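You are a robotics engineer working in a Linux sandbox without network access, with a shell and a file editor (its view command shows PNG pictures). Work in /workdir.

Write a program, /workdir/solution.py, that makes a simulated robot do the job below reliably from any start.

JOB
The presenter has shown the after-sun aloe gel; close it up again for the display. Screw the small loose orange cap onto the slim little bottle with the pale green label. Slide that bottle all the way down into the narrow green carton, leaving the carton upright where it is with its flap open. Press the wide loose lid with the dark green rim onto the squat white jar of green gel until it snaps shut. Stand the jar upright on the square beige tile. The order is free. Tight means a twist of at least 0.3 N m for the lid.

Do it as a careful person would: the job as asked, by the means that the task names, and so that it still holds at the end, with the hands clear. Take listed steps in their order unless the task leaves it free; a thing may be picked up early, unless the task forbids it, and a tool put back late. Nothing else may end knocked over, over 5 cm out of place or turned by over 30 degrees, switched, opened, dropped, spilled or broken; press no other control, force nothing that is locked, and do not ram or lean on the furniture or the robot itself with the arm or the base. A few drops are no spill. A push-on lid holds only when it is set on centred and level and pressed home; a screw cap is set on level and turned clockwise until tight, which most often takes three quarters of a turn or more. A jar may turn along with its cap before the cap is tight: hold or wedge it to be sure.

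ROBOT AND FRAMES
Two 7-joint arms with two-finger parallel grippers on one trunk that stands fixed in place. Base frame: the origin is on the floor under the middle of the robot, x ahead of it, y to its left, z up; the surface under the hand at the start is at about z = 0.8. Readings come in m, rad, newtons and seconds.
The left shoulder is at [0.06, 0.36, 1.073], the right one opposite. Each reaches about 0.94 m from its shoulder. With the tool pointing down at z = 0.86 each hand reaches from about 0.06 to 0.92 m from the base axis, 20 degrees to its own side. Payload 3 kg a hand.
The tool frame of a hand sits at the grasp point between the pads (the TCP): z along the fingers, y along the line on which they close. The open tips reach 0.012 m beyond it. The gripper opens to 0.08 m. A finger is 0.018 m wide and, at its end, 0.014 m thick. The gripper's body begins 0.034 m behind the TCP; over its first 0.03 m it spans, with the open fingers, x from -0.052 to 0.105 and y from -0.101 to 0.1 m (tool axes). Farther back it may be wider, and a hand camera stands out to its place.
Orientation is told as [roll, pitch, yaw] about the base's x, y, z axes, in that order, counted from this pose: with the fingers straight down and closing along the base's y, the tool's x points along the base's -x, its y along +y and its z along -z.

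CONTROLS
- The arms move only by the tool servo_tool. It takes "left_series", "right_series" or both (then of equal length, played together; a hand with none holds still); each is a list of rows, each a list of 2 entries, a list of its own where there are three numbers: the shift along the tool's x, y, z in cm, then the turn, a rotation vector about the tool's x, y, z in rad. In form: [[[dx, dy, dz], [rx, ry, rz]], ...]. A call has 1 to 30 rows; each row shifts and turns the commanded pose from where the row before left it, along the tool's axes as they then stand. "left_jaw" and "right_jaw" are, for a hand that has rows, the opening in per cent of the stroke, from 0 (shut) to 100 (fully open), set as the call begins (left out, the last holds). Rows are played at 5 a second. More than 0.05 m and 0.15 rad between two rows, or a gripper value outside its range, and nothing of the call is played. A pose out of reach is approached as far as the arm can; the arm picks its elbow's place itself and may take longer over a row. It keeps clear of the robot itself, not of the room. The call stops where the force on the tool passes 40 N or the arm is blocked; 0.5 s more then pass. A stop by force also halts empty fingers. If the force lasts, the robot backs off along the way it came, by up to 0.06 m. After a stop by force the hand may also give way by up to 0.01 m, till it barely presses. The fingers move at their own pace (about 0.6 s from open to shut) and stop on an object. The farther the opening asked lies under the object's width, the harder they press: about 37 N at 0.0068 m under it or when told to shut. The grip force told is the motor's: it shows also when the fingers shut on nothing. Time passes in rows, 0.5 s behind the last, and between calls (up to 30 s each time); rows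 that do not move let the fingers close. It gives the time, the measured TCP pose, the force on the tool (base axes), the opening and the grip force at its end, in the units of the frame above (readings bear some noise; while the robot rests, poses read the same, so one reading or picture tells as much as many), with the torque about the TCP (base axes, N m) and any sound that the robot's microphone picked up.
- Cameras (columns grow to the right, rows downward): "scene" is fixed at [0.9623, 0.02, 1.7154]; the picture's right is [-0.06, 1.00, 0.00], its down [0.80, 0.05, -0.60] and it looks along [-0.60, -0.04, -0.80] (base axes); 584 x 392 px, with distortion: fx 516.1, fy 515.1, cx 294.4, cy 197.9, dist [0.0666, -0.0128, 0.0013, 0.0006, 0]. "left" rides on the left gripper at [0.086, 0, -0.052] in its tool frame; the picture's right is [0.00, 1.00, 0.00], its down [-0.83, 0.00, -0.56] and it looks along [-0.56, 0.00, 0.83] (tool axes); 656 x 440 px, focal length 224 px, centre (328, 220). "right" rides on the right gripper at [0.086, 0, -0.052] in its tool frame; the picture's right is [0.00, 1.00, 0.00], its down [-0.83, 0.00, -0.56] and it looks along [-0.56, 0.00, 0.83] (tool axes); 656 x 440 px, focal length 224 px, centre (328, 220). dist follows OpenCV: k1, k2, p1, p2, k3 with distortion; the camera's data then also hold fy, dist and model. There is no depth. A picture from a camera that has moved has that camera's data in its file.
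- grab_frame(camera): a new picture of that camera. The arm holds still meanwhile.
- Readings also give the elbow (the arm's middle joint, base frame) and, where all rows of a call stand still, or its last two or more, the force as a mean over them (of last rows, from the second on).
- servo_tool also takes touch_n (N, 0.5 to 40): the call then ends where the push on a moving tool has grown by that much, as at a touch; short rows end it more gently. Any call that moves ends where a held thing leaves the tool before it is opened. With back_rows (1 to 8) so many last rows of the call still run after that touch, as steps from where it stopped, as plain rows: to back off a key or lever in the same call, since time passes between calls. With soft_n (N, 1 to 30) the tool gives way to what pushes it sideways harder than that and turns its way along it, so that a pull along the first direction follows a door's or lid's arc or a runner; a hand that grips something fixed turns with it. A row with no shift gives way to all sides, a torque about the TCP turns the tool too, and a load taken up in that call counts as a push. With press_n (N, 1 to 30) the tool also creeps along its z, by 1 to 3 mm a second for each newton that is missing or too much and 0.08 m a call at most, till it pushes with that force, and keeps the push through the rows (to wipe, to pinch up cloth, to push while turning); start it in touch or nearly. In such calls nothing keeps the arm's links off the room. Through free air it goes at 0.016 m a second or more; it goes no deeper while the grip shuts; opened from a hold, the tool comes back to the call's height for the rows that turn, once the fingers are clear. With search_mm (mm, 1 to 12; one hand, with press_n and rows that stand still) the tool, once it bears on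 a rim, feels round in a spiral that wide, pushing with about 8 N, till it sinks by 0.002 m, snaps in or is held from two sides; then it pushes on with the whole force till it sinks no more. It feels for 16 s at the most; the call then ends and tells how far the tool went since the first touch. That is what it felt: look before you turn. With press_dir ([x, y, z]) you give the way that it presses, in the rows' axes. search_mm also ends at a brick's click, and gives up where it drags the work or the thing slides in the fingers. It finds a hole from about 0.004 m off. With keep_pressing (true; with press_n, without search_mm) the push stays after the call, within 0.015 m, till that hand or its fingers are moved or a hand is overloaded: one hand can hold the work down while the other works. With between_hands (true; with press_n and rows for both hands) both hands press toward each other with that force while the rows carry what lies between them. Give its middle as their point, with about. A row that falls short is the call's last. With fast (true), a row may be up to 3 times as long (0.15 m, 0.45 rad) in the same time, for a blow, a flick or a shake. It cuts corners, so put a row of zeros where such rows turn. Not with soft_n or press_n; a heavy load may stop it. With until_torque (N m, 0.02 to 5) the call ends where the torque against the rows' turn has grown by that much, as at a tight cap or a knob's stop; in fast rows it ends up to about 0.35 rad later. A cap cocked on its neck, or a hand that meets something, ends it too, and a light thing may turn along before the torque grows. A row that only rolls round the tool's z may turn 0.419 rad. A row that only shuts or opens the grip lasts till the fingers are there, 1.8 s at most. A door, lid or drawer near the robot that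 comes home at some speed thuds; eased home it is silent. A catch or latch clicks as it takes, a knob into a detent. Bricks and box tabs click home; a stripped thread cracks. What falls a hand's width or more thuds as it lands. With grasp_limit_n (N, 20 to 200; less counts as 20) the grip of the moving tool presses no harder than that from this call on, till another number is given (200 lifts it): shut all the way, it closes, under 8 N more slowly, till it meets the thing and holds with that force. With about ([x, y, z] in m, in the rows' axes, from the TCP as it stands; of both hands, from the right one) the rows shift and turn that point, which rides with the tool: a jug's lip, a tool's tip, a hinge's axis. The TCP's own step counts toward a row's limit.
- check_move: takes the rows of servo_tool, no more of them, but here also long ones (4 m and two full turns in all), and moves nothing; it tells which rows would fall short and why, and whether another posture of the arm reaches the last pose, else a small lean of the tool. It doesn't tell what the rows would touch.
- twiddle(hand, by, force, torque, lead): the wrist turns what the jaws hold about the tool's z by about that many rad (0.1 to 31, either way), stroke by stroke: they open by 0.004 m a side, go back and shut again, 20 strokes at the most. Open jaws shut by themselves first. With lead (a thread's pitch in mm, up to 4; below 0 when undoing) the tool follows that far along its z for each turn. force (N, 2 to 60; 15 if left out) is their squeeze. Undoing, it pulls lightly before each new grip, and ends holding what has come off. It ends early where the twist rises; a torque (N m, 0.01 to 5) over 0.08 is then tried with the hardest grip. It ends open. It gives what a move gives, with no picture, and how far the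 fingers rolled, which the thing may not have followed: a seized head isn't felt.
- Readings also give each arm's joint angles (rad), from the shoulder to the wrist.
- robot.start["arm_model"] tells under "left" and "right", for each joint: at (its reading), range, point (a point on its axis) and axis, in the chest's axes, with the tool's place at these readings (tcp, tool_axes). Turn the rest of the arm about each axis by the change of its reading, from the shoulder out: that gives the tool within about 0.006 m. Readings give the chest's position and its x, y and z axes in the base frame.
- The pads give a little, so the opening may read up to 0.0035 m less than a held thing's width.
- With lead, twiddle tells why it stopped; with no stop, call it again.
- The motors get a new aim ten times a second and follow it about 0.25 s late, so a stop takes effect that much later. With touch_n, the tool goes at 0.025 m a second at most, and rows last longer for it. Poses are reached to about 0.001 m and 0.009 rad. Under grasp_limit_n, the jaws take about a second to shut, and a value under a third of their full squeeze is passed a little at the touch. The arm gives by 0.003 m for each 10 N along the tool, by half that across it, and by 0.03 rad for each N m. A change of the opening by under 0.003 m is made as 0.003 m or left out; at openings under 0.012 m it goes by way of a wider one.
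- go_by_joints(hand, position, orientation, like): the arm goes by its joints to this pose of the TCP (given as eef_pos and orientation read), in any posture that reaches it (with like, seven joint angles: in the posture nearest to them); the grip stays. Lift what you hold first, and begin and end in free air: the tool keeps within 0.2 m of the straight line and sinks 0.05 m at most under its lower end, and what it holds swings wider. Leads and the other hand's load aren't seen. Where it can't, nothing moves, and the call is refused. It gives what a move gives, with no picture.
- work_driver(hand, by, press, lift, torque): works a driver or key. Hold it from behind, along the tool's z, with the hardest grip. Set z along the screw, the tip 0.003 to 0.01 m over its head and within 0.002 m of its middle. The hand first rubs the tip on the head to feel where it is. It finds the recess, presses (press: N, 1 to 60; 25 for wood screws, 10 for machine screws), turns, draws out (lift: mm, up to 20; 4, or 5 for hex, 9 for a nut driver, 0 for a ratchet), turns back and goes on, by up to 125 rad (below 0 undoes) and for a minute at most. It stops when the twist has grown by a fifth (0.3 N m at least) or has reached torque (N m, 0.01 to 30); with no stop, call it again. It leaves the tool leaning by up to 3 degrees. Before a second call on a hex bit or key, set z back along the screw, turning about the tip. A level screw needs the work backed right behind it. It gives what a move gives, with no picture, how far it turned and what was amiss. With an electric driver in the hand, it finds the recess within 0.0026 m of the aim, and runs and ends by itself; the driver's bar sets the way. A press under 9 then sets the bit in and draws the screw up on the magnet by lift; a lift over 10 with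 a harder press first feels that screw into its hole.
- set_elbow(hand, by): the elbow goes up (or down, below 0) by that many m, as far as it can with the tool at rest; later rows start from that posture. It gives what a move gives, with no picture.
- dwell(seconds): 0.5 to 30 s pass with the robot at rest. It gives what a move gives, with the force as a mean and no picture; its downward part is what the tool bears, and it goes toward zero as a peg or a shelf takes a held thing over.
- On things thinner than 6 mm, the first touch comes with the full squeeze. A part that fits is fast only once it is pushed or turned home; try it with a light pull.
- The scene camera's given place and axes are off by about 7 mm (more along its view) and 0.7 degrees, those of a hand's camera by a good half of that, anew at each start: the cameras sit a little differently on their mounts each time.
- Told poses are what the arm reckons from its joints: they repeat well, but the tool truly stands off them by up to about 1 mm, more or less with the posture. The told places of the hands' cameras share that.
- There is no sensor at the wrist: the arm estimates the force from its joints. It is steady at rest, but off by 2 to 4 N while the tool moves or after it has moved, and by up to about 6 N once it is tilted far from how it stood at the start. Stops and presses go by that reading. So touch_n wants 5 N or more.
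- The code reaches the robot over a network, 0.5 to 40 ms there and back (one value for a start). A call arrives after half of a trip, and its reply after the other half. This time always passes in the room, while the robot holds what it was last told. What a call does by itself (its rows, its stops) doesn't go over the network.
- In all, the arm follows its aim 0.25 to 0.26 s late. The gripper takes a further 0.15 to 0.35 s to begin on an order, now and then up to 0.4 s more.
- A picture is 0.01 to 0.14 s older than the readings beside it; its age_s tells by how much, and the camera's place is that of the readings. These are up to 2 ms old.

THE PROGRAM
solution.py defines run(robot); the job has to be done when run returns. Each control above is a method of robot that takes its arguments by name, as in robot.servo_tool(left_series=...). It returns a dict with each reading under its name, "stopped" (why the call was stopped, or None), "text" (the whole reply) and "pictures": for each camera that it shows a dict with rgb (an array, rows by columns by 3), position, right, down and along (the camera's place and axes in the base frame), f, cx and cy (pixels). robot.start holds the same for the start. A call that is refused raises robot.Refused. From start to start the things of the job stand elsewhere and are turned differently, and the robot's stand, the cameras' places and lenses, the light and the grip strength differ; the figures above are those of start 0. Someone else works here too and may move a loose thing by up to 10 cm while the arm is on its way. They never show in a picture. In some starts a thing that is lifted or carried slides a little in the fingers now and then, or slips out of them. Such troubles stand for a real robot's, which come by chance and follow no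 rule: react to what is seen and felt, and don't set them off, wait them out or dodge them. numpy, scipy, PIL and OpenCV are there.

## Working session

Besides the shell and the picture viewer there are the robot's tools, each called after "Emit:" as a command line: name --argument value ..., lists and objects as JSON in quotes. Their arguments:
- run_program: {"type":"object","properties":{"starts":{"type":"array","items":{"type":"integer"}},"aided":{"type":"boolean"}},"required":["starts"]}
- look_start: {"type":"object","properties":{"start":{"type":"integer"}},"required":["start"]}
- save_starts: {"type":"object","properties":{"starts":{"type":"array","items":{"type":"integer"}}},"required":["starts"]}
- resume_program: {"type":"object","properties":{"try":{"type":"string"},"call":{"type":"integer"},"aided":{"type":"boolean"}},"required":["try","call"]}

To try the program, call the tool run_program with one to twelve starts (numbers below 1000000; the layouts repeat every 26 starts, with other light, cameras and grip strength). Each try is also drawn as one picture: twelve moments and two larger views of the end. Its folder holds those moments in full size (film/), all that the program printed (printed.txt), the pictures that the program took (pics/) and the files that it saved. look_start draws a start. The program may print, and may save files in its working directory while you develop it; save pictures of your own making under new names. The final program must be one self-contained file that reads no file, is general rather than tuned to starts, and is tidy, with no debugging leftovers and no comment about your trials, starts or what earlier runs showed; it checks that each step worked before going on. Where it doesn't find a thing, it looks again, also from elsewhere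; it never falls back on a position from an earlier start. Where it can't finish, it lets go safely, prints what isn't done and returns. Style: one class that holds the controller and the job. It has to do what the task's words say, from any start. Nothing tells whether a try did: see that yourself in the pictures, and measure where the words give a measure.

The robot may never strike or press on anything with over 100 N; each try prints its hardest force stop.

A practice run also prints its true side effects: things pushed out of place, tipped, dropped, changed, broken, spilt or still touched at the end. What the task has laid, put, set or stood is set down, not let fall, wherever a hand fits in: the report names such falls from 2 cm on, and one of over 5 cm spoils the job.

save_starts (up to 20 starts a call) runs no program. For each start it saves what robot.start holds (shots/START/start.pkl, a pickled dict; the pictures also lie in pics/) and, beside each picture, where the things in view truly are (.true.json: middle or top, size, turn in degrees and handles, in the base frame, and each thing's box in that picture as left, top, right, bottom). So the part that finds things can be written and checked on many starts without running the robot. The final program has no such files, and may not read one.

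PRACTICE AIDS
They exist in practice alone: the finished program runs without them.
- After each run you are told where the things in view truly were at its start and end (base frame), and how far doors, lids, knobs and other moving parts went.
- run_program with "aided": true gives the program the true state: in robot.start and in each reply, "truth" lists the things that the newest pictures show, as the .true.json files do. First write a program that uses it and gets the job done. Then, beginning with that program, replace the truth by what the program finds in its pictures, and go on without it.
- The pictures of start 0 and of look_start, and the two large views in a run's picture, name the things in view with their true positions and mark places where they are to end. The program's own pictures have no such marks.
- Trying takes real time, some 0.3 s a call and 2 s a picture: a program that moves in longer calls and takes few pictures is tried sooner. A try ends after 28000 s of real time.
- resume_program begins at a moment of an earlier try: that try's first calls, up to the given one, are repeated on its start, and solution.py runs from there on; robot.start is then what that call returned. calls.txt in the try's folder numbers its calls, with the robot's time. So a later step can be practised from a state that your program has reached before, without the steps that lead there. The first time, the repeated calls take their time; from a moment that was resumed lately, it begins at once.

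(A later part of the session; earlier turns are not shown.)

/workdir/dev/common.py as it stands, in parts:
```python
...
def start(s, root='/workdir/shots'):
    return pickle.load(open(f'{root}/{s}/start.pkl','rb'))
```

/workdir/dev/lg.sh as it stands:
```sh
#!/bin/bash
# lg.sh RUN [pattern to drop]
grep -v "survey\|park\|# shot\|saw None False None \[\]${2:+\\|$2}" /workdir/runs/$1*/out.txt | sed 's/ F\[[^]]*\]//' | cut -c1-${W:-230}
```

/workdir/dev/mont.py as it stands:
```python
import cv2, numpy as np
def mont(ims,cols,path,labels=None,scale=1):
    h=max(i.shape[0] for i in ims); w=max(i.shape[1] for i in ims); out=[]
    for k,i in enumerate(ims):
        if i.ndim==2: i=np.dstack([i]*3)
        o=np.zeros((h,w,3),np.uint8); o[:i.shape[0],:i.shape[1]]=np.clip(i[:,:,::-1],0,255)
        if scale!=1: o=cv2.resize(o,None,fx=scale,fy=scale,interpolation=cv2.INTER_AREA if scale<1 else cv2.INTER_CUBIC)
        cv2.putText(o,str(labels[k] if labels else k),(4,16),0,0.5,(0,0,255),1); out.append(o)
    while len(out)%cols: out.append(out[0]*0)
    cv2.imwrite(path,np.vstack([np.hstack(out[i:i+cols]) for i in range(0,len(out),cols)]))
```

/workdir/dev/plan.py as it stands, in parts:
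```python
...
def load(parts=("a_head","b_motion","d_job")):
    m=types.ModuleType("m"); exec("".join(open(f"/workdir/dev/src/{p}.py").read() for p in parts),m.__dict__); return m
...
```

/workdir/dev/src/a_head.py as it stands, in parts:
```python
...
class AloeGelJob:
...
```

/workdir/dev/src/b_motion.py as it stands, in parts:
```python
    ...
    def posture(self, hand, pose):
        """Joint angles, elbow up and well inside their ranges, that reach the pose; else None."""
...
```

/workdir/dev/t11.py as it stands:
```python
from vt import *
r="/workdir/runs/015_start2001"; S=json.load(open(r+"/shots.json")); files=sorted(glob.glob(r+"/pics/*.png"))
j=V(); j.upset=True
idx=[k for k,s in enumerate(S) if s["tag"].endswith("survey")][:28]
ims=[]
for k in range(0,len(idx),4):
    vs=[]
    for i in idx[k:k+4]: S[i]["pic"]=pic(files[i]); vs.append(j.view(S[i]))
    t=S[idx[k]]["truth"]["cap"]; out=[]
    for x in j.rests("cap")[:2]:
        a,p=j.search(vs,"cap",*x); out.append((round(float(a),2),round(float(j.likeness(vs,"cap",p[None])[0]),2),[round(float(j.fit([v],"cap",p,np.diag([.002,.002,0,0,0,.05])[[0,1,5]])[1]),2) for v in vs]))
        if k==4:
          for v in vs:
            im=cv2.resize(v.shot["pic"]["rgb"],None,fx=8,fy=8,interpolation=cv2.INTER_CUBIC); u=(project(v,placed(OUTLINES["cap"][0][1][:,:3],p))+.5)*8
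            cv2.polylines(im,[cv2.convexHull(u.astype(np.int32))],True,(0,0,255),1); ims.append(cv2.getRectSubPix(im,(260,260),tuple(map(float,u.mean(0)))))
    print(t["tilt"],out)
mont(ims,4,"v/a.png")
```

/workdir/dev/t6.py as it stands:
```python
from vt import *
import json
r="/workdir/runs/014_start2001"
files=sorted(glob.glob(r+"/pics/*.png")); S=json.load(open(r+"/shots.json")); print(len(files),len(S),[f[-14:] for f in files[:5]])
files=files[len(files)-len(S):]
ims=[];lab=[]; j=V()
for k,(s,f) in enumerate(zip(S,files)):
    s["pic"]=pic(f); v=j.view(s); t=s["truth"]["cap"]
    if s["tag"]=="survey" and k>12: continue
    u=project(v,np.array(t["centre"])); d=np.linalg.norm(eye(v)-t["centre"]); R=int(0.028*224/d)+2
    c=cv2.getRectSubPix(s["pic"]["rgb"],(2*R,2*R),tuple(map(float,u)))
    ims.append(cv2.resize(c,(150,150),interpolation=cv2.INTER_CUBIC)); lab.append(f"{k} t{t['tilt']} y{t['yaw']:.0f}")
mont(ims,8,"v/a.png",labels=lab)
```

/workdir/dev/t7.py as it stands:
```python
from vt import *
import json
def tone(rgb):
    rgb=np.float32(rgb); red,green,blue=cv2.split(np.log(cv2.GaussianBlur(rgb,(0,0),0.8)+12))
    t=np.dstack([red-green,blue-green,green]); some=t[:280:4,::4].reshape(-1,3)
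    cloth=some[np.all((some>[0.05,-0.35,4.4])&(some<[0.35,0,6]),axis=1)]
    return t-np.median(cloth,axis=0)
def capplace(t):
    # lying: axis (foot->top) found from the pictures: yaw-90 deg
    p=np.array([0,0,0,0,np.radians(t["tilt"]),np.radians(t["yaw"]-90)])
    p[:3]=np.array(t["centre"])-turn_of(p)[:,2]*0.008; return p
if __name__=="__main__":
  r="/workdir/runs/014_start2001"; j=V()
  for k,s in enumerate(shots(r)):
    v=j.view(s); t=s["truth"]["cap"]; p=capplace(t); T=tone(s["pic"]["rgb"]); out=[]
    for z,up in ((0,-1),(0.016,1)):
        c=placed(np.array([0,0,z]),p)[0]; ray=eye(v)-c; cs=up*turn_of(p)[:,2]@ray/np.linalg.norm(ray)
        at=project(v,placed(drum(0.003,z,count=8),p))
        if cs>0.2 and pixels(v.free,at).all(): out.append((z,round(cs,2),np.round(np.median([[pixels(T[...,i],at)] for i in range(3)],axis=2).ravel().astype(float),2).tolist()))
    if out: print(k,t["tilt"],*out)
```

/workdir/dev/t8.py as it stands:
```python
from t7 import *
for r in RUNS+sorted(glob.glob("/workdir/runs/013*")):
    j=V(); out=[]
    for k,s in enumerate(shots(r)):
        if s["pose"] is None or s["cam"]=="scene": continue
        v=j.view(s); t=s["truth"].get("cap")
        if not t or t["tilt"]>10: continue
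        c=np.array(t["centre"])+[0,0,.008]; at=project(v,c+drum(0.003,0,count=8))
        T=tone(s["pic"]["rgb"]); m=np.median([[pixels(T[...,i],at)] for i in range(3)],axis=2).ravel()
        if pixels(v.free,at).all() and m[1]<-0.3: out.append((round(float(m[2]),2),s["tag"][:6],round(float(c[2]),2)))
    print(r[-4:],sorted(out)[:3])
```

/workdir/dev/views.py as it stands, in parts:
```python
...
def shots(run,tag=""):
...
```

View /workdir/runs/018_start2014/film.png

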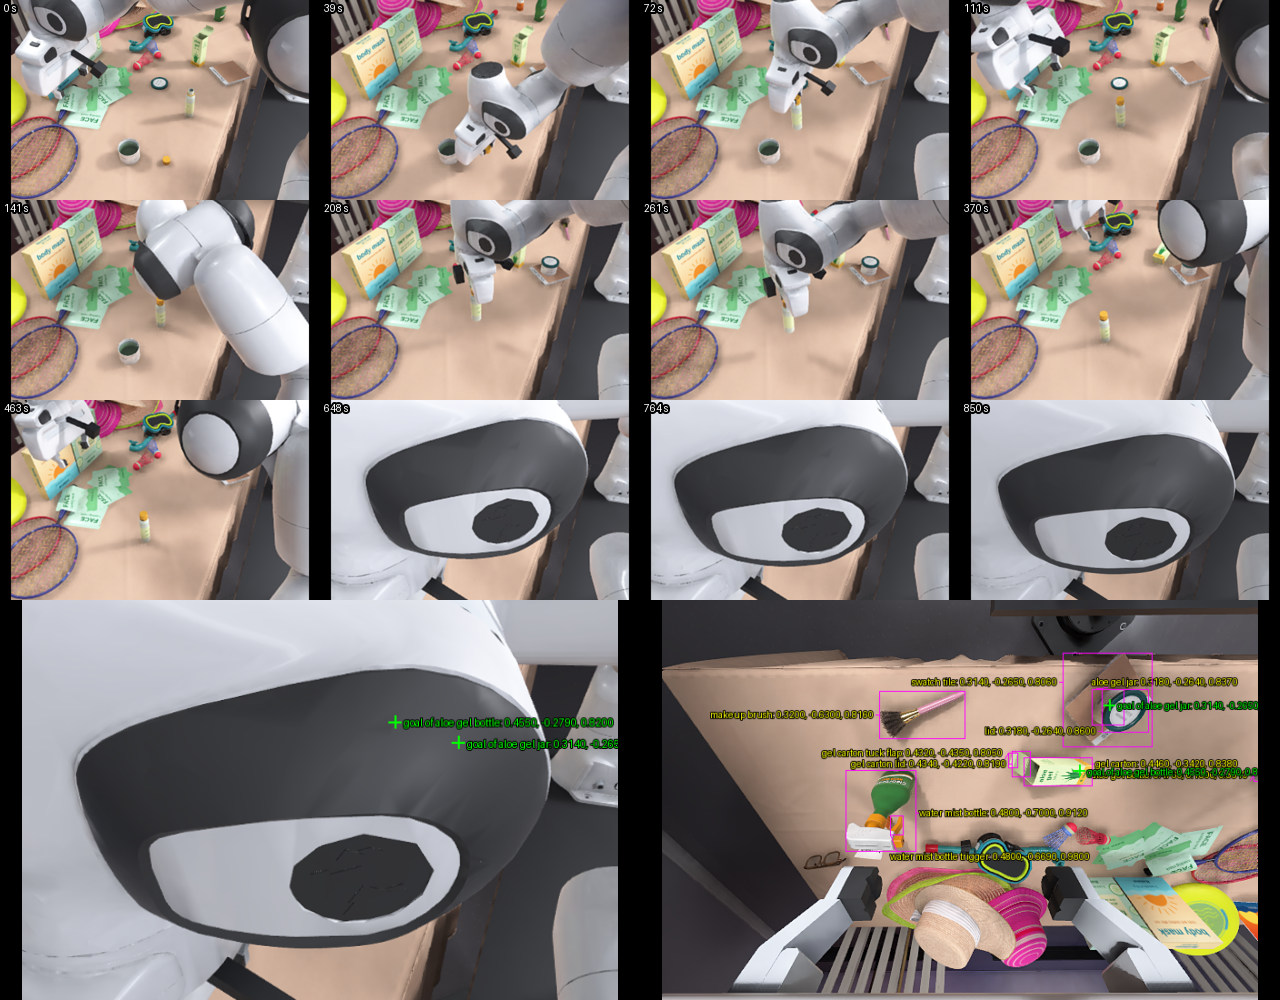

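```bash
cd /workdir/dev && sed -n 45,54p /workdir/runs/018_start2014/calls.txt | cut -c1-400; echo; wc -l plan.py t6.py t7.py t8.py t9.py t11.py t13.py; cat t13.py | head -60; ls /workdir/runs/018_start2014
```

```text
45 74.3 s grab_frame
46 75.4 s servo_tool
47 76.8 s servo_tool
48 82.1 s servo_tool
49 82.8 s servo_tool
50 85.6 s servo_tool
51 86.3 s servo_tool
52 88.2 s servo_tool
53 93.3 s servo_tool
54 95.0 s servo_tool

  29 plan.py
  13 t6.py
  20 t7.py
  11 t8.py
  24 t9.py
  17 t11.py
  10 t13.py
 124 total
from vt import *
import pickle
st=pickle.load(open("/workdir/shots/2/start.pkl","rb"))
class R: start=st
j=AloeGelJob(R())
S=json.load(open("/workdir/runs/016_start2004/shots.json"))
for s in S[4:8]: print(s["tag"],s["load"],{k:np.round(v,3).tolist() for k,v in s["at"].items() if k in("cap","carton")})
j.at={k:np.array(v) for k,v in S[6]["at"].items()}
for xy in ((.54,.42),(.538,.421),(.541,.422),(.53,.42)):
    j.at["cap"]=np.array([*xy,.8,0,0,0]); print(xy,j.grip_stance("left","cap"))
calls.txt
film
film.png
out.txt
pics
printed.txt
shots.json
solution.py
```

```bash
cd /workdir/dev && W=200 ./lg.sh 018_start2011 "twist\|jaws" | sed 's/ Tz[^ ]*//' | grep -B14 -A8 SETBACK; echo ------; W=200 ./lg.sh 018_start2015 "twist\|jaws" | sed 's/ Tz[^ ]*//' | head -70
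```

```text
  # held capped bottle 0.86 [ 0.001  -0.0002 -0.1298 -0.0016 -0.0029  0.    ] [0.8, -0.3, -0.0]
  # saw carton True (0.97, [-0.2, 0.1, 0.0]) []
82 t128 pack_bottle/box_bottle l [0.4899,0.2184,1.0732][0.002,0.002,-0.52] o0.0227 g30.1    bottle[0.49,0.218,1.005]y-139t0 cap[0.49,0.218,1.062]y-58t0
83 t133 box_bottle/touch l [0.4904,0.2187,0.9507][0.002,0.002,-0.52] o0.0227 g29.8    bottle[0.491,0.218,0.882]y-139t0 cap[0.491,0.218,0.939]y-58t0
88 t147 approach/travel r [0.5978,0.0935,0.9968][0.003,-0.3,2.254] o0.0795 g0.0    
89 t147 approach/travel r [0.601,0.0921,0.9958][0.002,-0.302,2.25] o0.0795 g0.1    
  # saw jar True (0.96, [-0.4, -0.5, -0.5]) []
91 t150 approach/travel r [0.5772,0.1213,0.876][-0.005,-0.307,2.244] o0.0795 g0.1    
  # saw jar True (0.9, [0.3, -0.3, -0.5]) []
93 t151 bring/pick r [0.5733,0.1255,0.855][-0.005,-0.299,2.25] o0.0795 g0.0    
94 t152 pick/touch r [0.5703,0.1298,0.8372][-0.003,-0.299,2.25] o0.0795 g0.1    
96 t155 bring/pick r [0.5753,0.124,0.8612][0.002,-0.305,2.248] o0.0619 g29.5    jar[0.575,0.124,0.848]y96t1
97 t156 bring/pick r [0.5813,0.116,0.8955][-0.003,-0.299,2.25] o0.0619 g29.6    jar[0.581,0.116,0.883]y96t0
  # held jar 0.17 [-0.0112  0.     -0.0357  0.      0.304   0.    ] [0.4, -0.0, -0.4]
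  # SETBACK RuntimeError: the jar does not sit well in the fingers
99 t158 let_go r [0.5812,0.1166,0.9459][-0.003,-0.299,2.25] o0.0619 g30.2    jar[0.581,0.117,0.933]y96t0
  # held jar 0.77 [-0.0204  0.0011 -0.0343  0.0261  0.5612  0.    ] [1.7, -3.0, -2.2]
101 t162 put/travel r [0.4393,-0.0008,0.8705][0.0,-0.558,1.89] o0.0619 g29.9    jar[0.438,0.003,0.858]y74t15
102 t164 put/touch r [0.4394,0.0007,0.8429][0.0,-0.558,1.89] o0.0619 g30.1  TOUCH  jar[0.438,0.004,0.831]y74t15
104 t166 let_go/put r [0.4481,-0.026,0.8851][0.0,-0.558,1.889] o0.0798 g0.0    
  # found {'full carton': (0.94, [0.2, -0.4, 0.0], 0.0), 'jar': (0.95, [0.7, -0.3, -0.5], 0.0), 'lid': (0.97, [0.2, -0.6, 0.0], 0.0), 'tile': (0.87, [2.8, 0.3, 0.0], 0.0)} missing [] 1719
120 t200 approach/travel r [0.6014,-0.0401,0.9996][-0.007,0.002,2.018] o0.0798 g0.1    
  # saw lid True (0.99, [-0.4, 0.1, 0.0]) []
------
  # found {'carton': (0.96, [0.0, -0.6, 0.0], 0.0), 'bottle': (0.85, [-0.2, -0.4, 0.0], 0.0), 'jar': (0.94, [0.1, -0.0, -0.5], 0.0), 'lid': (0.94, [-0.1, -0.7, 0.0], 0.0), 'cap': (0.95, [0.1, -0.4, 0.
17 t36 approach/travel r [0.3808,0.2809,1.0006][0.0,-0.002,0.843] o0.044 g0.0    
  # saw cap True (1.0, [0.7, -0.8, 0.0]) []
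19 t38 approach/travel r [0.382,0.281,0.8546][0.001,-0.005,0.843] o0.044 g0.0    
  # saw cap True (1.0, [0.6, -1.3, 0.0]) []
21 t40 bring/pick r [0.3809,0.2793,0.8326][0.001,-0.003,0.843] o0.044 g0.1    
22 t41 pick/touch r [0.3806,0.2787,0.8139][0.002,-0.002,0.843] o0.044 g0.1    
24 t44 bring/pick r [0.381,0.2789,0.8393][-0.003,0.005,0.843] o0.023 g28.6    cap[0.381,0.28,0.834]y-90t1
25 t45 bring/pick r [0.3807,0.2779,0.8735][0.005,0.002,0.841] o0.0235 g0.0    cap[0.38,0.279,0.868]y-90t0
  # held cap 0.92 [ 0.0007  0.     -0.0141 -0.      0.0011  0.    ] [1.1, -0.6, -0.6]
27 t49 put/travel r [0.3432,0.018,0.924][0.0,-0.007,0.824] o0.0 g22.5  stopped in row 12 (right hand): the held thing left the tool; the commanded pose is now the measured one  cap[0.341
  # SETBACK RuntimeError: the cap slipped out of the right hand
  # found {'carton': (0.97, [-0.2, -0.6, 0.0], 0.0), 'bottle': (0.84, [-0.3, -0.4, 0.0], 0.0), 'jar': (0.89, [-0.2, -0.3, -0.5], 0.0), 'lid': (0.93, [-0.0, -0.7, 0.0], 0.0), 'cap': (0.92, [-0.2, -0.4,
  # SETBACK RuntimeError: the right hand has no clear way
  # found {'carton': (0.94, [-0.4, -0.5, 0.0], 0.0), 'bottle': (0.81, [-0.4, -0.3, 0.0], 0.0), 'jar': (0.95, [0.1, 0.4, -0.5], 0.0), 'lid': (0.95, [-0.3, -0.6, 0.0], 0.0), 'cap': (0.9, [-0.3, -0.3, 0.
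56 t111 study_cap/travel l [0.3425,0.0539,0.8784][0.005,-0.002,-0.564] o0.08 g0.0    
57 t112 study_cap/travel l [0.3412,0.0549,0.8795][0.003,-0.003,-0.564] o0.08 g0.0    
60 t115 approach/travel l [0.3414,0.0554,1.0003][-0.002,-0.002,-0.564] o0.044 g0.2    
  # saw cap True (0.98, [0.5, -0.9, 0.0]) []
62 t117 approach/travel l [0.3415,0.0539,0.8547][0.0,0.0,-0.565] o0.044 g0.2    
  # saw cap True (0.98, [-0.1, 0.1, 0.0]) []
64 t119 take/pick l [0.3408,0.0557,0.8314][0.0,0.0,-0.564] o0.044 g0.1    
65 t120 pick/touch l [0.3402,0.0545,0.8142][-0.002,-0.001,-0.564] o0.044 g0.1    
67 t123 take/pick l [0.3406,0.0547,0.8391][-0.002,-0.001,-0.564] o0.023 g28.9    cap[0.341,0.054,0.833]y-74t0
68 t124 take/pick l [0.3408,0.055,0.8737][0.0,0.0,-0.564] o0.0232 g28.8    cap[0.341,0.055,0.868]y-74t0
  # held cap 0.85 [-0.0001  0.     -0.0136  0.0002 -0.0019  0.    ] [-0.3, 0.1, 0.1]
70 t128 approach/travel l [0.4702,0.0955,0.9643][0.005,-0.002,1.04] o0.023 g29.1    cap[0.47,0.096,0.959]y18t1
  # held cap 1.0 [-0.      0.0002 -0.0136  0.0002 -0.0031  0.    ] [-0.0, -0.4, -0.3]
  # saw bottle True (0.92, [-0.0, -0.2, 0.0]) []
72 t129 screw_cap_on/set_on l [0.4706,0.0968,0.9394][-0.002,0.003,1.047] o0.023 g29.4    cap[0.471,0.097,0.934]y18t0
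73 t131 set_on/touch l [0.4706,0.0966,0.9261][-0.002,0.004,1.046] o0.023 g28.8  TOUCH  bottle[0.471,0.096,0.861]y-54t0 cap[0.471,0.097,0.921]y18t0
74 t132 pack_bottle/screw_cap_on l [0.4708,0.0964,0.926][-0.002,0.004,1.046] o0.023 g29.3    cap[0.471,0.096,0.921]y18t0
75 t138 screw_cap_on/screw l [0.4709,0.0964,0.9239][-0.003,0.002,-2.47] o0.023 g29.1    bottle[0.471,0.096,0.861]y-59t0 cap[0.471,0.096,0.918]y177t0
76 t141 screw_cap_on/screw l [0.4709,0.0956,0.9231][-0.004,0.005,2.526] o0.023 g29.0    bottle[0.471,0.096,0.861]y-86t0 cap[0.471,0.096,0.918]y103t0
77 t143 pack_bottle/screw_cap_on l [0.4698,0.0966,0.9587][-0.002,0.003,2.526] o0.023 g28.9    bottle[0.47,0.097,0.896]y-86t0 cap[0.47,0.097,0.953]y103t0
78 t143 pack_bottle/screw_cap_on l [0.471,0.0969,0.9611][-0.002,0.003,2.526] o0.023 g29.5    bottle[0.471,0.097,0.899]y-86t0 cap[0.471,0.097,0.955]y103t0
  # held capped bottle 0.92 [ 0.0013  0.0003 -0.1234  0.0015 -0.0104  0.    ] [-0.4, 0.1, -0.4]
80 t150 tighten_cap/travel l [0.4045,0.1002,1.033][-0.002,0.005,0.282] o0.023 g28.6    bottle[0.404,0.1,0.971]y145t0 cap[0.405,0.1,1.027]y-26t0
81 t151 tighten_cap/travel l [0.3995,0.1001,1.0382][-0.002,0.011,0.553] o0.023 g29.2    bottle[0.399,0.1,0.976]y161t0 cap[0.4,0.1,1.033]y-10t0
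  # held capped bottle 0.88 [ 0.0012  0.0003 -0.1239  0.002  -0.0072  0.    ] [0.6, 0.2, -0.7]
83 t152 pack_bottle/tighten_cap l [0.4,0.0994,1.0382][-0.002,0.005,0.562] o0.023 g29.3    bottle[0.4,0.099,0.976]y161t0 cap[0.4,0.099,1.032]y-10t0
85 t159 pack_bottle/tighten_cap r [0.3991,-0.0496,1.1606][0.084,-1.449,1.489] o0.08 g0.1    bottle[0.4,0.1,0.976]y161t0 cap[0.401,0.1,1.033]y-10t0
86 t161 pack_bottle/tighten_cap r [0.3993,0.0311,0.9655][0.014,-1.454,1.557] o0.08 g0.1    bottle[0.4,0.099,0.976]y161t0 cap[0.4,0.099,1.033]y-10t0
87 t162 pack_bottle/tighten_cap r [0.3999,0.1006,0.9655][0.019,-1.452,1.552] o0.08 g0.1    cap[0.4,0.1,1.033]y-10t0
98 t173 pack_bottle/tighten_cap l [0.3998,0.0992,1.0437][0.0,0.004,-0.527] o0.044 g0.1    cap[0.4,0.1,1.032]y-37t1
101 t178 pack_bottle/tighten_cap r [0.399,-0.051,1.1604][0.009,-1.449,1.561] o0.0798 g0.1    bottle[0.399,0.099,0.975]y160t0
103 t186 approach/travel l [0.5388,-0.1956,1.115][-0.003,0.002,-1.251] o0.0227 g28.7    bottle[0.539,-0.196,1.047]y119t0 cap[0.539,-0.196,1.104]y-79t0
  # held capped bottle 0.76 [ 0.0009 -0.0003 -0.1305 -0.0027  0.      0.    ] [-0.3, -0.4, -1.5]
  # saw carton True (0.95, [-0.2, -0.4, 0.0]) []
105 t188 pack_bottle/box_bottle l [0.5384,-0.1955,1.0738][0.002,-0.002,-1.251] o0.0227 g29.1    bottle[0.539,-0.195,1.006]y119t0 cap[0.538,-0.195,1.063]y-79t0
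106 t194 box_bottle/touch l [0.5379,-0.1955,0.9489][0.003,-0.002,-1.26] o0.0227 g28.9    bottle[0.538,-0.196,0.881]y118t0 cap[0.538,-0.196,0.938]y-79t0
  # SETBACK RuntimeError: the right hand has no clear way
  # found {'full carton': (0.95, [-0.4, -0.1, 0.0], 0.0), 'jar': (0.92, [0.4, 0.3, -0.5], 0.0), 'lid': (0.94, [0.1, -0.5, 0.0], 0.0), 'tile': (0.83, [-1.5, -1.7, 0.0], 0.0)} missing [] 1400
124 t231 approach/travel l [0.5498,-0.0419,1.0014][-0.003,-0.007,-1.293] o0.08 g0.1    
  # saw lid True (0.99, [-0.2, -0.4, 0.0]) []
126 t233 approach/travel l [0.5502,-0.041,0.8545][0.004,-0.003,-1.302] o0.08 g0.0    
  # saw lid True (0.95, [-0.3, 0.2, 0.0]) []
128 t234 take/pick l [0.5497,-0.0407,0.8326][0.002,-0.004,-1.295] o0.08 g0.0    
129 t236 pick/touch l [0.5502,-0.0392,0.8147][0.001,-0.003,-1.293] o0.08 g0.1    
131 t238 take/pick l [0.5496,-0.0395,0.8397][0.002,0.002,-1.293] o0.0707 g29.0    lid[0.55,-0.04,0.83]y-90t0
132 t239 take/pick l [0.5499,-0.0397,0.8746][-0.005,-0.002,-1.302] o0.0707 g29.2    lid[0.55,-0.041,0.865]y-90t1
  # held lid 0.99 [ 0.0008 -0.     -0.0147 -0.0034 -0.0096  0.    ] [0.1, 0.5, -0.1]
134 t243 approach/travel l [0.5032,0.3089,0.9266][0.0,0.004,-0.726] o0.0707 g29.3    lid[0.504,0.308,0.917]y-57t0
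  # held lid 0.98 [ 0.0008 -0.     -0.0147 -0.0046 -0.0099  0.    ] [-0.2, 0.4, -0.1]
  # saw jar True (0.98, [-0.7, 0.1, -0.5]) []
136 t244 shut_jar/set_on l [0.5025,0.3078,0.8681][0.007,0.004,-0.728] o0.0707 g29.1    lid[0.503,0.307,0.859]y-57t0
137 t246 set_on/touch l [0.5027,0.3082,0.8591][0.004,0.005,-0.728] o0.0707 g29.1  TOUCH  lid[0.503,0.308,0.849]y-57t0
138 t247 stand_jar/shut_jar l [0.5025,0.3083,0.8589][0.005,0.003,-0.728] o0.0707 g28.9    
139 t248 stand_jar/shut_jar l [0.5024,0.3083,0.8578][0.003,0.007,-0.728] o0.0707 g29.5   snap jar[0.503,0.308,0.824]y-173t0 lid[0.503,0.308,0.848]y-57t0
140 t250 stand_jar/shut_jar l [0.5012,0.3085,0.8824][0.002,0.012,-0.728] o0.0705 g28.3    jar[0.502,0.308,0.849]y-173t0 lid[0.502,0.308,0.873]y-57t0
```

```bash
cd /workdir/dev && cat > t15.py <<'E'
from vt import *
import pickle
np.set_printoptions(precision=2,suppress=True,linewidth=200)
for s in (13,15,16,12):
    st=pickle.load(open(f"/workdir/shots/{s}/start.pkl","rb"))
    class R: start=st
    j=AloeGelJob(R())
    print(s,st["left_eef_pos"],st["left_orientation"],st["right_eef_pos"],st["chest position"],np.array(st["arm_model"]["left"]["at"]))
    if s==13: print(np.array(st["arm_model"]["left"]["range"]).T); print(np.array(st["arm_model"]["left"]["point"])); print(np.array(st["arm_model"]["left"]["axis"]))
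    for xy in ((.38,.28),(.38,.23),(.43,.33),(.43,.28)):
        print(xy,[j.posture("left",np.array([*xy,z,0,0,-.3])) for z in (.814,.864)])
E
python t15.py; W=200 ./lg.sh 018_start2013 "twist\|jaws" | sed 's/ Tz[^ ]*//' | sed -n 78,175p | grep -v "cap True\|study_cap\|found"
```

```text
13 [0.464, 0.2274, 1.0723] [0.0, 0.0, 0.0] [0.5944, -0.2275, 1.1114] [-0.0002, 0.0, 1.073] [ 0.15 -0.37  0.16  2.46  0.07  1.06  0.26]
[[-2.86 -1.73 -2.86  0.1  -2.86 -0.58 -3.65]
 [ 2.86  1.73  2.86  3.04  2.86  3.12  2.08]]
[[ 0.06  0.36  0.  ]
 [ 0.06  0.36  0.  ]
 [-0.05  0.38  0.29]
 [ 0.02  0.35  0.32]
 [ 0.38  0.25  0.21]
 [ 0.38  0.25  0.21]
 [ 0.46  0.23  0.1 ]]
[[ 0.    0.   -1.  ]
 [ 0.15  0.99  0.  ]
 [ 0.36 -0.05 -0.93]
 [ 0.29  0.95  0.06]
 [-0.84  0.23  0.49]
 [ 0.26  0.97 -0.  ]
 [ 0.    0.    1.  ]]
(0.38, 0.28) [array([ 0.23,  0.04,  0.02,  2.93, -0.  ,  0.17, -0.05]), None]
(0.38, 0.23) [array([ 0.33,  0.07,  0.05,  2.88, -0.02,  0.19,  0.1 ]), array([ 0.34, -0.14,  0.05,  2.9 ,  0.02,  0.38,  0.07])]
(0.43, 0.33) [array([ 0.1 ,  0.12, -0.01,  2.8 ,  0.01,  0.22, -0.22]), array([ 0.1 , -0.07, -0.02,  2.82, -0.  ,  0.39, -0.22])]
(0.43, 0.28) [array([ 0.2 ,  0.13,  0.02,  2.78, -0.01,  0.23, -0.08]), array([ 0.2 , -0.05,  0.01,  2.8 ,  0.  ,  0.4 , -0.09])]
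15 [0.4946, 0.1937, 1.0632] [0.0, 0.0, 0.0] [0.5018, -0.1405, 1.1221] [0.0, -0.0001, 1.0731] [ 0.24 -0.24  0.12  2.35  0.03  1.02  0.34]
(0.38, 0.28) [array([ 0.25,  0.04, -0.01,  2.93,  0.  ,  0.17, -0.06]), None]
(0.38, 0.23) [array([ 0.36,  0.07,  0.03,  2.88, -0.01,  0.19,  0.09]), array([ 0.36, -0.14,  0.02,  2.9 ,  0.01,  0.38,  0.08])]
(0.43, 0.33) [array([ 0.12,  0.12, -0.04,  2.8 ,  0.02,  0.22, -0.23]), array([ 0.12, -0.07, -0.04,  2.82, -0.01,  0.39, -0.21])]
(0.43, 0.28) [array([ 0.22,  0.13, -0.01,  2.78,  0.  ,  0.23, -0.09]), array([ 0.22, -0.05, -0.01,  2.8 , -0.  ,  0.4 , -0.09])]
16 [0.4046, 0.321, 1.1311] [0.0, 0.0, 0.0] [0.4066, -0.0541, 1.0551] [-0.0, -0.0001, 1.073] [ 0.06 -0.67  0.04  2.54  0.03  1.28  0.09]
(0.38, 0.28) [array([ 0.22,  0.04,  0.02,  2.93, -0.01,  0.17, -0.05]), None]
(0.38, 0.23) [array([ 0.33,  0.07,  0.05,  2.88, -0.02,  0.19,  0.1 ]), array([ 0.33, -0.14,  0.06,  2.9 ,  0.02,  0.38,  0.07])]
(0.43, 0.33) [array([ 0.09,  0.12, -0.01,  2.8 ,  0.  ,  0.22, -0.22]), array([ 0.09, -0.07, -0.01,  2.82, -0.  ,  0.39, -0.22])]
(0.43, 0.28) [array([ 0.19,  0.13,  0.02,  2.78, -0.01,  0.23, -0.08]), array([ 0.2 , -0.05,  0.02,  2.8 ,  0.  ,  0.4 , -0.09])]
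12 [0.6384, 0.2436, 1.1359] [0.0, 0.0, -0.002] [0.4916, -0.2177, 1.13] [-0.0001, -0.0001, 1.0728] [ 0.13  0.09  0.07  1.79 -0.01  1.26  0.2 ]
(0.38, 0.28) [array([ 0.23,  0.04,  0.02,  2.93, -0.  ,  0.17, -0.05]), None]
(0.38, 0.23) [array([ 0.34,  0.07,  0.04,  2.88, -0.02,  0.19,  0.1 ]), array([ 0.35, -0.14,  0.04,  2.9 ,  0.02,  0.38,  0.07])]
(0.43, 0.33) [array([ 0.09,  0.11, -0.01,  2.8 ,  0.  ,  0.22, -0.22]), array([ 0.09, -0.07, -0.01,  2.82, -0.  ,  0.39, -0.22])]
(0.43, 0.28) [array([ 0.19,  0.13,  0.02,  2.78, -0.01,  0.23, -0.08]), array([ 0.2 , -0.05,  0.01,  2.8 ,  0.  ,  0.4 , -0.09])]
  # held lid 0.92 [-0.0005 -0.     -0.013  -0.0071 -0.0011  0.    ] [0.2, 0.9, 0.6]
150 t277 approach/travel r [0.535,0.2664,0.9268][0.0,0.005,1.007] o0.0699 g28.4    lid[0.534,0.264,0.918]y-44t0
  # held lid 1.0 [-0.0015  0.     -0.0127 -0.004  -0.004   0.    ] [0.1, 1.1, 1.1]
  # saw jar True (0.98, [0.1, 0.8, -0.5]) []
152 t279 shut_jar/set_on r [0.5325,0.2665,0.8647][0.001,0.005,1.007] o0.0699 g28.9    lid[0.532,0.264,0.857]y-44t0
153 t281 set_on/touch r [0.5337,0.2667,0.8577][0.002,0.003,1.016] o0.0699 g28.5  TOUCH  jar[0.533,0.265,0.825]y165t0 lid[0.533,0.265,0.85]y-43t0
154 t282 stand_jar/shut_jar r [0.5336,0.2666,0.8575][0.002,0.002,1.016] o0.0699 g28.9    lid[0.533,0.265,0.849]y-43t0
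155 t283 stand_jar/shut_jar r [0.5336,0.2666,0.8574][0.002,-0.002,1.016] o0.0699 g28.6    
156 t284 stand_jar/shut_jar r [0.5337,0.2668,0.8564][0.002,0.002,1.016] o0.0699 g28.5   snap lid[0.533,0.265,0.848]y-43t0
157 t286 stand_jar/shut_jar r [0.5334,0.2662,0.8811][0.001,0.005,1.016] o0.0699 g28.3    jar[0.532,0.264,0.849]y165t0 lid[0.532,0.264,0.873]y-43t0
  # SETBACK RuntimeError: the right hand has no clear way
158 t289 let_go r [0.5335,0.2663,0.9311][0.001,0.005,1.016] o0.0699 g28.3    jar[0.532,0.264,0.899]y165t0 lid[0.532,0.264,0.923]y-43t0
  # held shut jar 0.99 [-0.0013 -0.0001 -0.0567 -0.0028 -0.0046  0.    ] [0.7, 1.0, -0.1]
160 t292 put/travel r [0.4203,0.2598,0.8868][0.0,0.0,1.126] o0.0699 g28.0    jar[0.42,0.258,0.855]y172t0 lid[0.42,0.258,0.879]y-37t0
161 t294 put/touch r [0.4199,0.2602,0.8564][0.002,0.0,1.134] o0.0699 g29.0  TOUCH  jar[0.419,0.258,0.825]y172t0 lid[0.419,0.258,0.848]y-37t0
163 t296 let_go/put r [0.42,0.2605,0.9061][0.002,0.0,1.134] o0.08 g0.1    
182 t336 approach/travel l [0.4223,-0.0804,1.0][-0.003,-0.009,-0.979] o0.0441 g0.0    
184 t337 approach/travel l [0.4225,-0.0803,0.8536][-0.002,-0.002,-0.97] o0.0441 g0.0    
186 t339 take/pick l [0.4221,-0.0798,0.8322][0.002,0.005,-0.971] o0.0441 g0.1    
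187 t340 pick/touch l [0.4221,-0.0803,0.8239][0.0,0.004,-0.972] o0.0441 g0.0  TOUCH  
  # SETBACK RuntimeError: the fingers met something above the cap
203 t375 approach/travel r [0.4199,0.2595,1.0005][0.003,0.002,1.827] o0.08 g0.1    
  # saw shut jar True (0.93, [0.0, 0.4, -0.5]) []
205 t377 approach/travel r [0.42,0.2591,0.8904][0.002,0.0,1.833] o0.08 g0.1    
  # saw shut jar True (0.94, [-0.1, 0.0, -0.5]) []
207 t379 take/pick r [0.421,0.2582,0.8679][0.0,0.0,1.833] o0.08 g0.0    
208 t381 pick/touch r [0.42,0.2583,0.8492][-0.005,0.0,1.827] o0.08 g0.1    
210 t383 take/pick r [0.4198,0.2574,0.8746][-0.005,0.0,1.827] o0.0709 g30.6    jar[0.42,0.257,0.85]y172t0 lid[0.42,0.257,0.874]y-36t0
211 t384 take/pick r [0.4198,0.2582,0.9099][0.002,-0.004,1.827] o0.0709 g30.7    jar[0.42,0.258,0.885]y172t0 lid[0.42,0.258,0.909]y-36t0
  # held shut jar 0.96 [ 0.0006  0.0003 -0.0493  0.0052 -0.0067  0.    ] [0.4, 0.7, 0.1]
213 t390 approach/travel r [0.3424,-0.0627,0.9784][-0.002,-0.001,1.601] o0.0709 g31.2    jar[0.342,-0.063,0.954]y159t0 lid[0.342,-0.063,0.978]y-50t0
  # held shut jar 0.93 [ 0.0008  0.0003 -0.0494  0.0057 -0.0075  0.    ] [0.2, 0.9, -0.5]
  # saw tile True (0.59, [2.6, 1.1, 0.0]) []
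215 t392 put/travel r [0.3435,-0.0646,0.8912][0.0,0.011,1.592] o0.0709 g31.0    jar[0.343,-0.065,0.867]y159t1 lid[0.343,-0.065,0.89]y-50t1
216 t395 put/touch r [0.3439,-0.0644,0.861][0.0,0.009,1.59] o0.0709 g31.1  TOUCH  jar[0.344,-0.065,0.837]y158t0 lid[0.344,-0.065,0.86]y-50t0
218 t397 stand_jar/put r [0.3439,-0.0648,0.911][0.0,0.009,1.59] o0.08 g0.1    
225 t411 approach/travel l [0.3434,-0.0628,1.0116][-0.007,0.003,0.152] o0.08 g0.1    
  # saw shut jar True (0.87, [-0.0, 0.9, -0.5]) []
227 t412 approach/travel l [0.3437,-0.0641,0.9023][0.002,0.0,0.148] o0.08 g0.0    
  # saw shut jar True (0.88, [-0.4, 0.3, -0.5]) []
229 t414 bring/pick l [0.3436,-0.0651,0.8801][0.002,0.0,0.157] o0.08 g0.0    
230 t416 pick/touch l [0.3438,-0.065,0.8624][0.002,0.0,0.155] o0.08 g0.1    
232 t418 bring/pick l [0.3435,-0.0641,0.8871][0.0,0.0,0.151] o0.0705 g30.8    jar[0.343,-0.064,0.861]y159t0 lid[0.343,-0.064,0.885]y-50t0
233 t419 bring/pick l [0.3442,-0.0646,0.922][0.002,0.0,0.151] o0.0705 g30.9    jar[0.344,-0.065,0.896]y159t0 lid[0.344,-0.065,0.92]y-50t0
  # held shut jar 0.96 [ 0.0011 -0.     -0.0513  0.0042 -0.0103  0.    ] [1.0, 0.5, -0.8]
235 t422 put/travel l [0.3004,-0.2612,0.8819][-0.002,0.009,-0.417] o0.0705 g30.7    jar[0.3,-0.261,0.856]y126t1 lid[0.3,-0.261,0.88]y-83t1
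236 t425 put/touch l [0.3005,-0.2606,0.8503][-0.002,0.009,-0.415] o0.0705 g30.3  TOUCH  jar[0.3,-0.261,0.825]y126t0 lid[0.3,-0.261,0.848]y-82t0
238 t427 bring/put l [0.3007,-0.26,0.9008][-0.004,0.009,-0.415] o0.08 g0.1    
240 t430 approach/travel l [0.422,-0.0802,1.0009][0.004,0.002,-0.798] o0.0441 g0.2    
242 t432 approach/travel l [0.4225,-0.0802,0.8543][0.002,0.0,-0.794] o0.0441 g0.0    
244 t433 take/pick l [0.4212,-0.0802,0.8321][0.002,-0.002,-0.794] o0.0441 g0.1    
245 t435 pick/touch l [0.4217,-0.0796,0.8239][0.0,0.0,-0.794] o0.0441 g0.1  TOUCH  
  # SETBACK RuntimeError: the fingers met something above the cap
263 t474 approach/travel l [0.4228,-0.0802,0.9995][0.0,0.007,-0.798] o0.0441 g0.1    
265 t476 approach/travel l [0.4228,-0.0811,0.8543][0.003,0.0,-0.798] o0.0441 g0.0    
267 t477 take/pick l [0.4221,-0.0798,0.8326][0.003,-0.002,-0.798] o0.0441 g0.1    
268 t479 pick/touch l [0.4211,-0.0798,0.8241][-0.003,0.002,-0.792] o0.0441 g0.0  TOUCH  
  # SETBACK RuntimeError: the fingers met something above the cap
284 t518 approach/travel l [0.2994,-0.2595,1.0002][0.002,0.0,-0.246] o0.08 g0.1    
  # saw shut jar True (0.97, [0.6, 0.6, -0.5]) []
286 t520 approach/travel l [0.2998,-0.2595,0.89][0.0,0.0,-0.246] o0.08 g0.0    
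  # saw shut jar True (0.91, [-0.1, 0.6, -0.5]) []
288 t521 bring/pick l [0.2987,-0.2595,0.868][0.0,0.0,-0.237] o0.08 g0.1    
289 t523 pick/touch l [0.2993,-0.26,0.85][0.0,0.0,-0.237] o0.08 g0.1    
291 t526 bring/pick l [0.2995,-0.2595,0.8748][0.0,0.0,-0.237] o0.0712 g31.2    jar[0.299,-0.26,0.849]y126t0 lid[0.299,-0.26,0.873]y-83t0
292 t526 bring/pick l [0.3004,-0.2597,0.9104][0.0,0.0,-0.237] o0.0712 g30.5    jar[0.3,-0.26,0.884]y126t0 lid[0.3,-0.26,0.908]y-82t0
  # held shut jar 0.99 [ 0.001   0.0001 -0.0513  0.0078 -0.0056  0.    ] [1.2, 0.1, -0.4]
294 t532 put/travel l [0.581,-0.0611,0.8796][-0.003,0.009,0.276] o0.0712 g30.2    jar[0.581,-0.062,0.854]y155t1 lid[0.581,-0.062,0.877]y-53t1
295 t534 put/touch l [0.5806,-0.0603,0.8505][-0.003,0.007,0.276] o0.0712 g31.0  TOUCH  jar[0.581,-0.061,0.825]y155t0 lid[0.581,-0.061,0.848]y-53t0
297 t536 bring/put l [0.5805,-0.0602,0.9006][-0.003,0.007,0.276] o0.08 g0.1    
301 t547 approach/travel r [0.5822,-0.0616,0.9984][-0.002,0.002,1.475] o0.08 g0.0    
  # saw shut jar True (0.61, [-0.1, 0.9, -0.5]) []
303 t550 approach/travel r [0.5814,-0.0603,0.8885][-0.002,0.004,1.475] o0.08 g0.0    
  # saw shut jar False (0.46, [-0.1, 0.9, -0.5]) []
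305 t553 approach/travel r [0.5816,-0.0602,0.9997][0.004,0.0,0.283] o0.08 g0.0    
  # saw shut jar True (0.75, [-0.0, 0.7, -0.5]) []
307 t557 approach/travel r [0.5821,-0.0603,0.8906][0.002,-0.002,1.484] o0.08 g0.0    
308 t558 take/pick r [0.5804,-0.0605,0.8684][0.002,-0.002,1.484] o0.08 g0.0    
309 t559 pick/touch r [0.5812,-0.0604,0.8499][0.002,-0.002,1.484] o0.08 g0.1    
311 t562 take/pick r [0.581,-0.0606,0.8746][-0.002,-0.003,1.483] o0.0709 g31.0    jar[0.581,-0.061,0.849]y155t0 lid[0.581,-0.061,0.873]y-53t0
312 t563 take/pick r [0.5817,-0.0604,0.9105][-0.002,-0.003,1.483] o0.0709 g31.0    jar[0.581,-0.061,0.885]y155t0 lid[0.581,-0.061,0.909]y-53t0
  # held lid 0.67 [ 0.0002  0.     -0.0065 -0.0034 -0.0031  0.    ] [0.7, 0.8, 1.0]
  # SETBACK RuntimeError: only the lid came along
314 t566 let_go r [0.5817,-0.0596,0.9596][-0.002,-0.003,1.483] o0.0709 g30.9    jar[0.582,-0.06,0.934]y155t0 lid[0.582,-0.06,0.958]y-53t0
```

```bash
cd /workdir/dev && cat views.py | head -60; cat t14.py; python - <<'E'
import json
for r in ("018_start2011","018_start2013"):
    S=json.load(open(f"/workdir/runs/{r}/shots.json"))
    print(r,[(i,s["call"],s["load"] and s["load"][0]) for i,s in enumerate(S) if s["call"] in (98,100,302,304,306,313,315,293)])
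E
```

```text
import sys, json, cv2, glob, numpy as np
from mont import mont
def pic(path):
    p=json.load(open(path[:-4]+".json"))
    for k in ("position","right","down","along"): p[k]=np.array(p[k])
    p["rgb"]=cv2.imread(path)[:,:,::-1].copy()
    return p
def shots(run,tag=""):
    out=[]; files=sorted(f for f in glob.glob(run+"/pics/*.png") if not f.split("/")[-1].startswith("000"))
    S=json.load(open(run+"/shots.json"))
    assert len(S)==len(files),(run,len(S),len(files))
    for s,f in zip(S,files):
        if s["tag"].startswith(tag):
            s["pic"]=pic(f); s["run"]=run; s["file"]=f; out.append(s)
    return out
from vt import *
import sys
# replay observe on logged shots: wanted scores with masking, false moves
class W(V):
    def inspect(s,*a): pass
    def search(s,views,name,rest,reach):
        a,p=super().search(views,name,rest,reach); s.sc[name]=max(s.sc.get(name,0),round(float(a),2)); return a,p
for r in sorted(glob.glob("/workdir/runs/016*")+glob.glob("/workdir/runs/013*")+glob.glob("/workdir/runs/011*")):
    j=W(); out=[]
    for k,s in enumerate(shots(r)[:45]):
        h=s["cam"]
        if h not in j.mount: j.view(s)
        if "observe" not in s["tag"]: continue
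        j.set(s); j.at={n:np.array(p) for n,p in s["at"].items()}; j.load={x:None for x in HANDS}
        if s["load"]: j.load[h]=(s["load"][0],np.array(s["load"][1]))
        old=dict(j.at); j.sc={}; j.observe(h)
        near=min(old,key=lambda n:np.linalg.norm((old[n]-s["pose"])[:2]))
        if np.linalg.norm((old[near]-s["pose"])[:2])<0.05: out.append(f"{near[:3]}{j.sc[near]}")
        out+=[("MOVED",k,n,j.sc[n],np.round(1e3*(p-true(s,n))[:2]).tolist()) for n,p in j.at.items() if p is not old[n]]
    print(r[-4:],*out)
018_start2011 [(16, 98, 'jar'), (17, 100, 'jar')]
018_start2013 [(72, 293, 'shut jar'), (73, 302, None), (74, 304, None), (75, 306, None), (76, 313, 'shut jar'), (77, 315, 'lid')]
```

```bash
cd /workdir/dev && cat > t16.py <<'E'
from vt import *
ims=[]
A=shots("/workdir/runs/018_start2011"); B=shots("/workdir/runs/018_start2013")
for s in (A[16],A[17],B[72],B[74],B[75],B[76]): ims.append(s["pic"]["rgb"][:,:,::-1])
cv2.imwrite("v/a.png",np.vstack([np.hstack(ims[i:i+2]) for i in (0,2,4)]))
E
python t16.py
```

```text
(no output)
```

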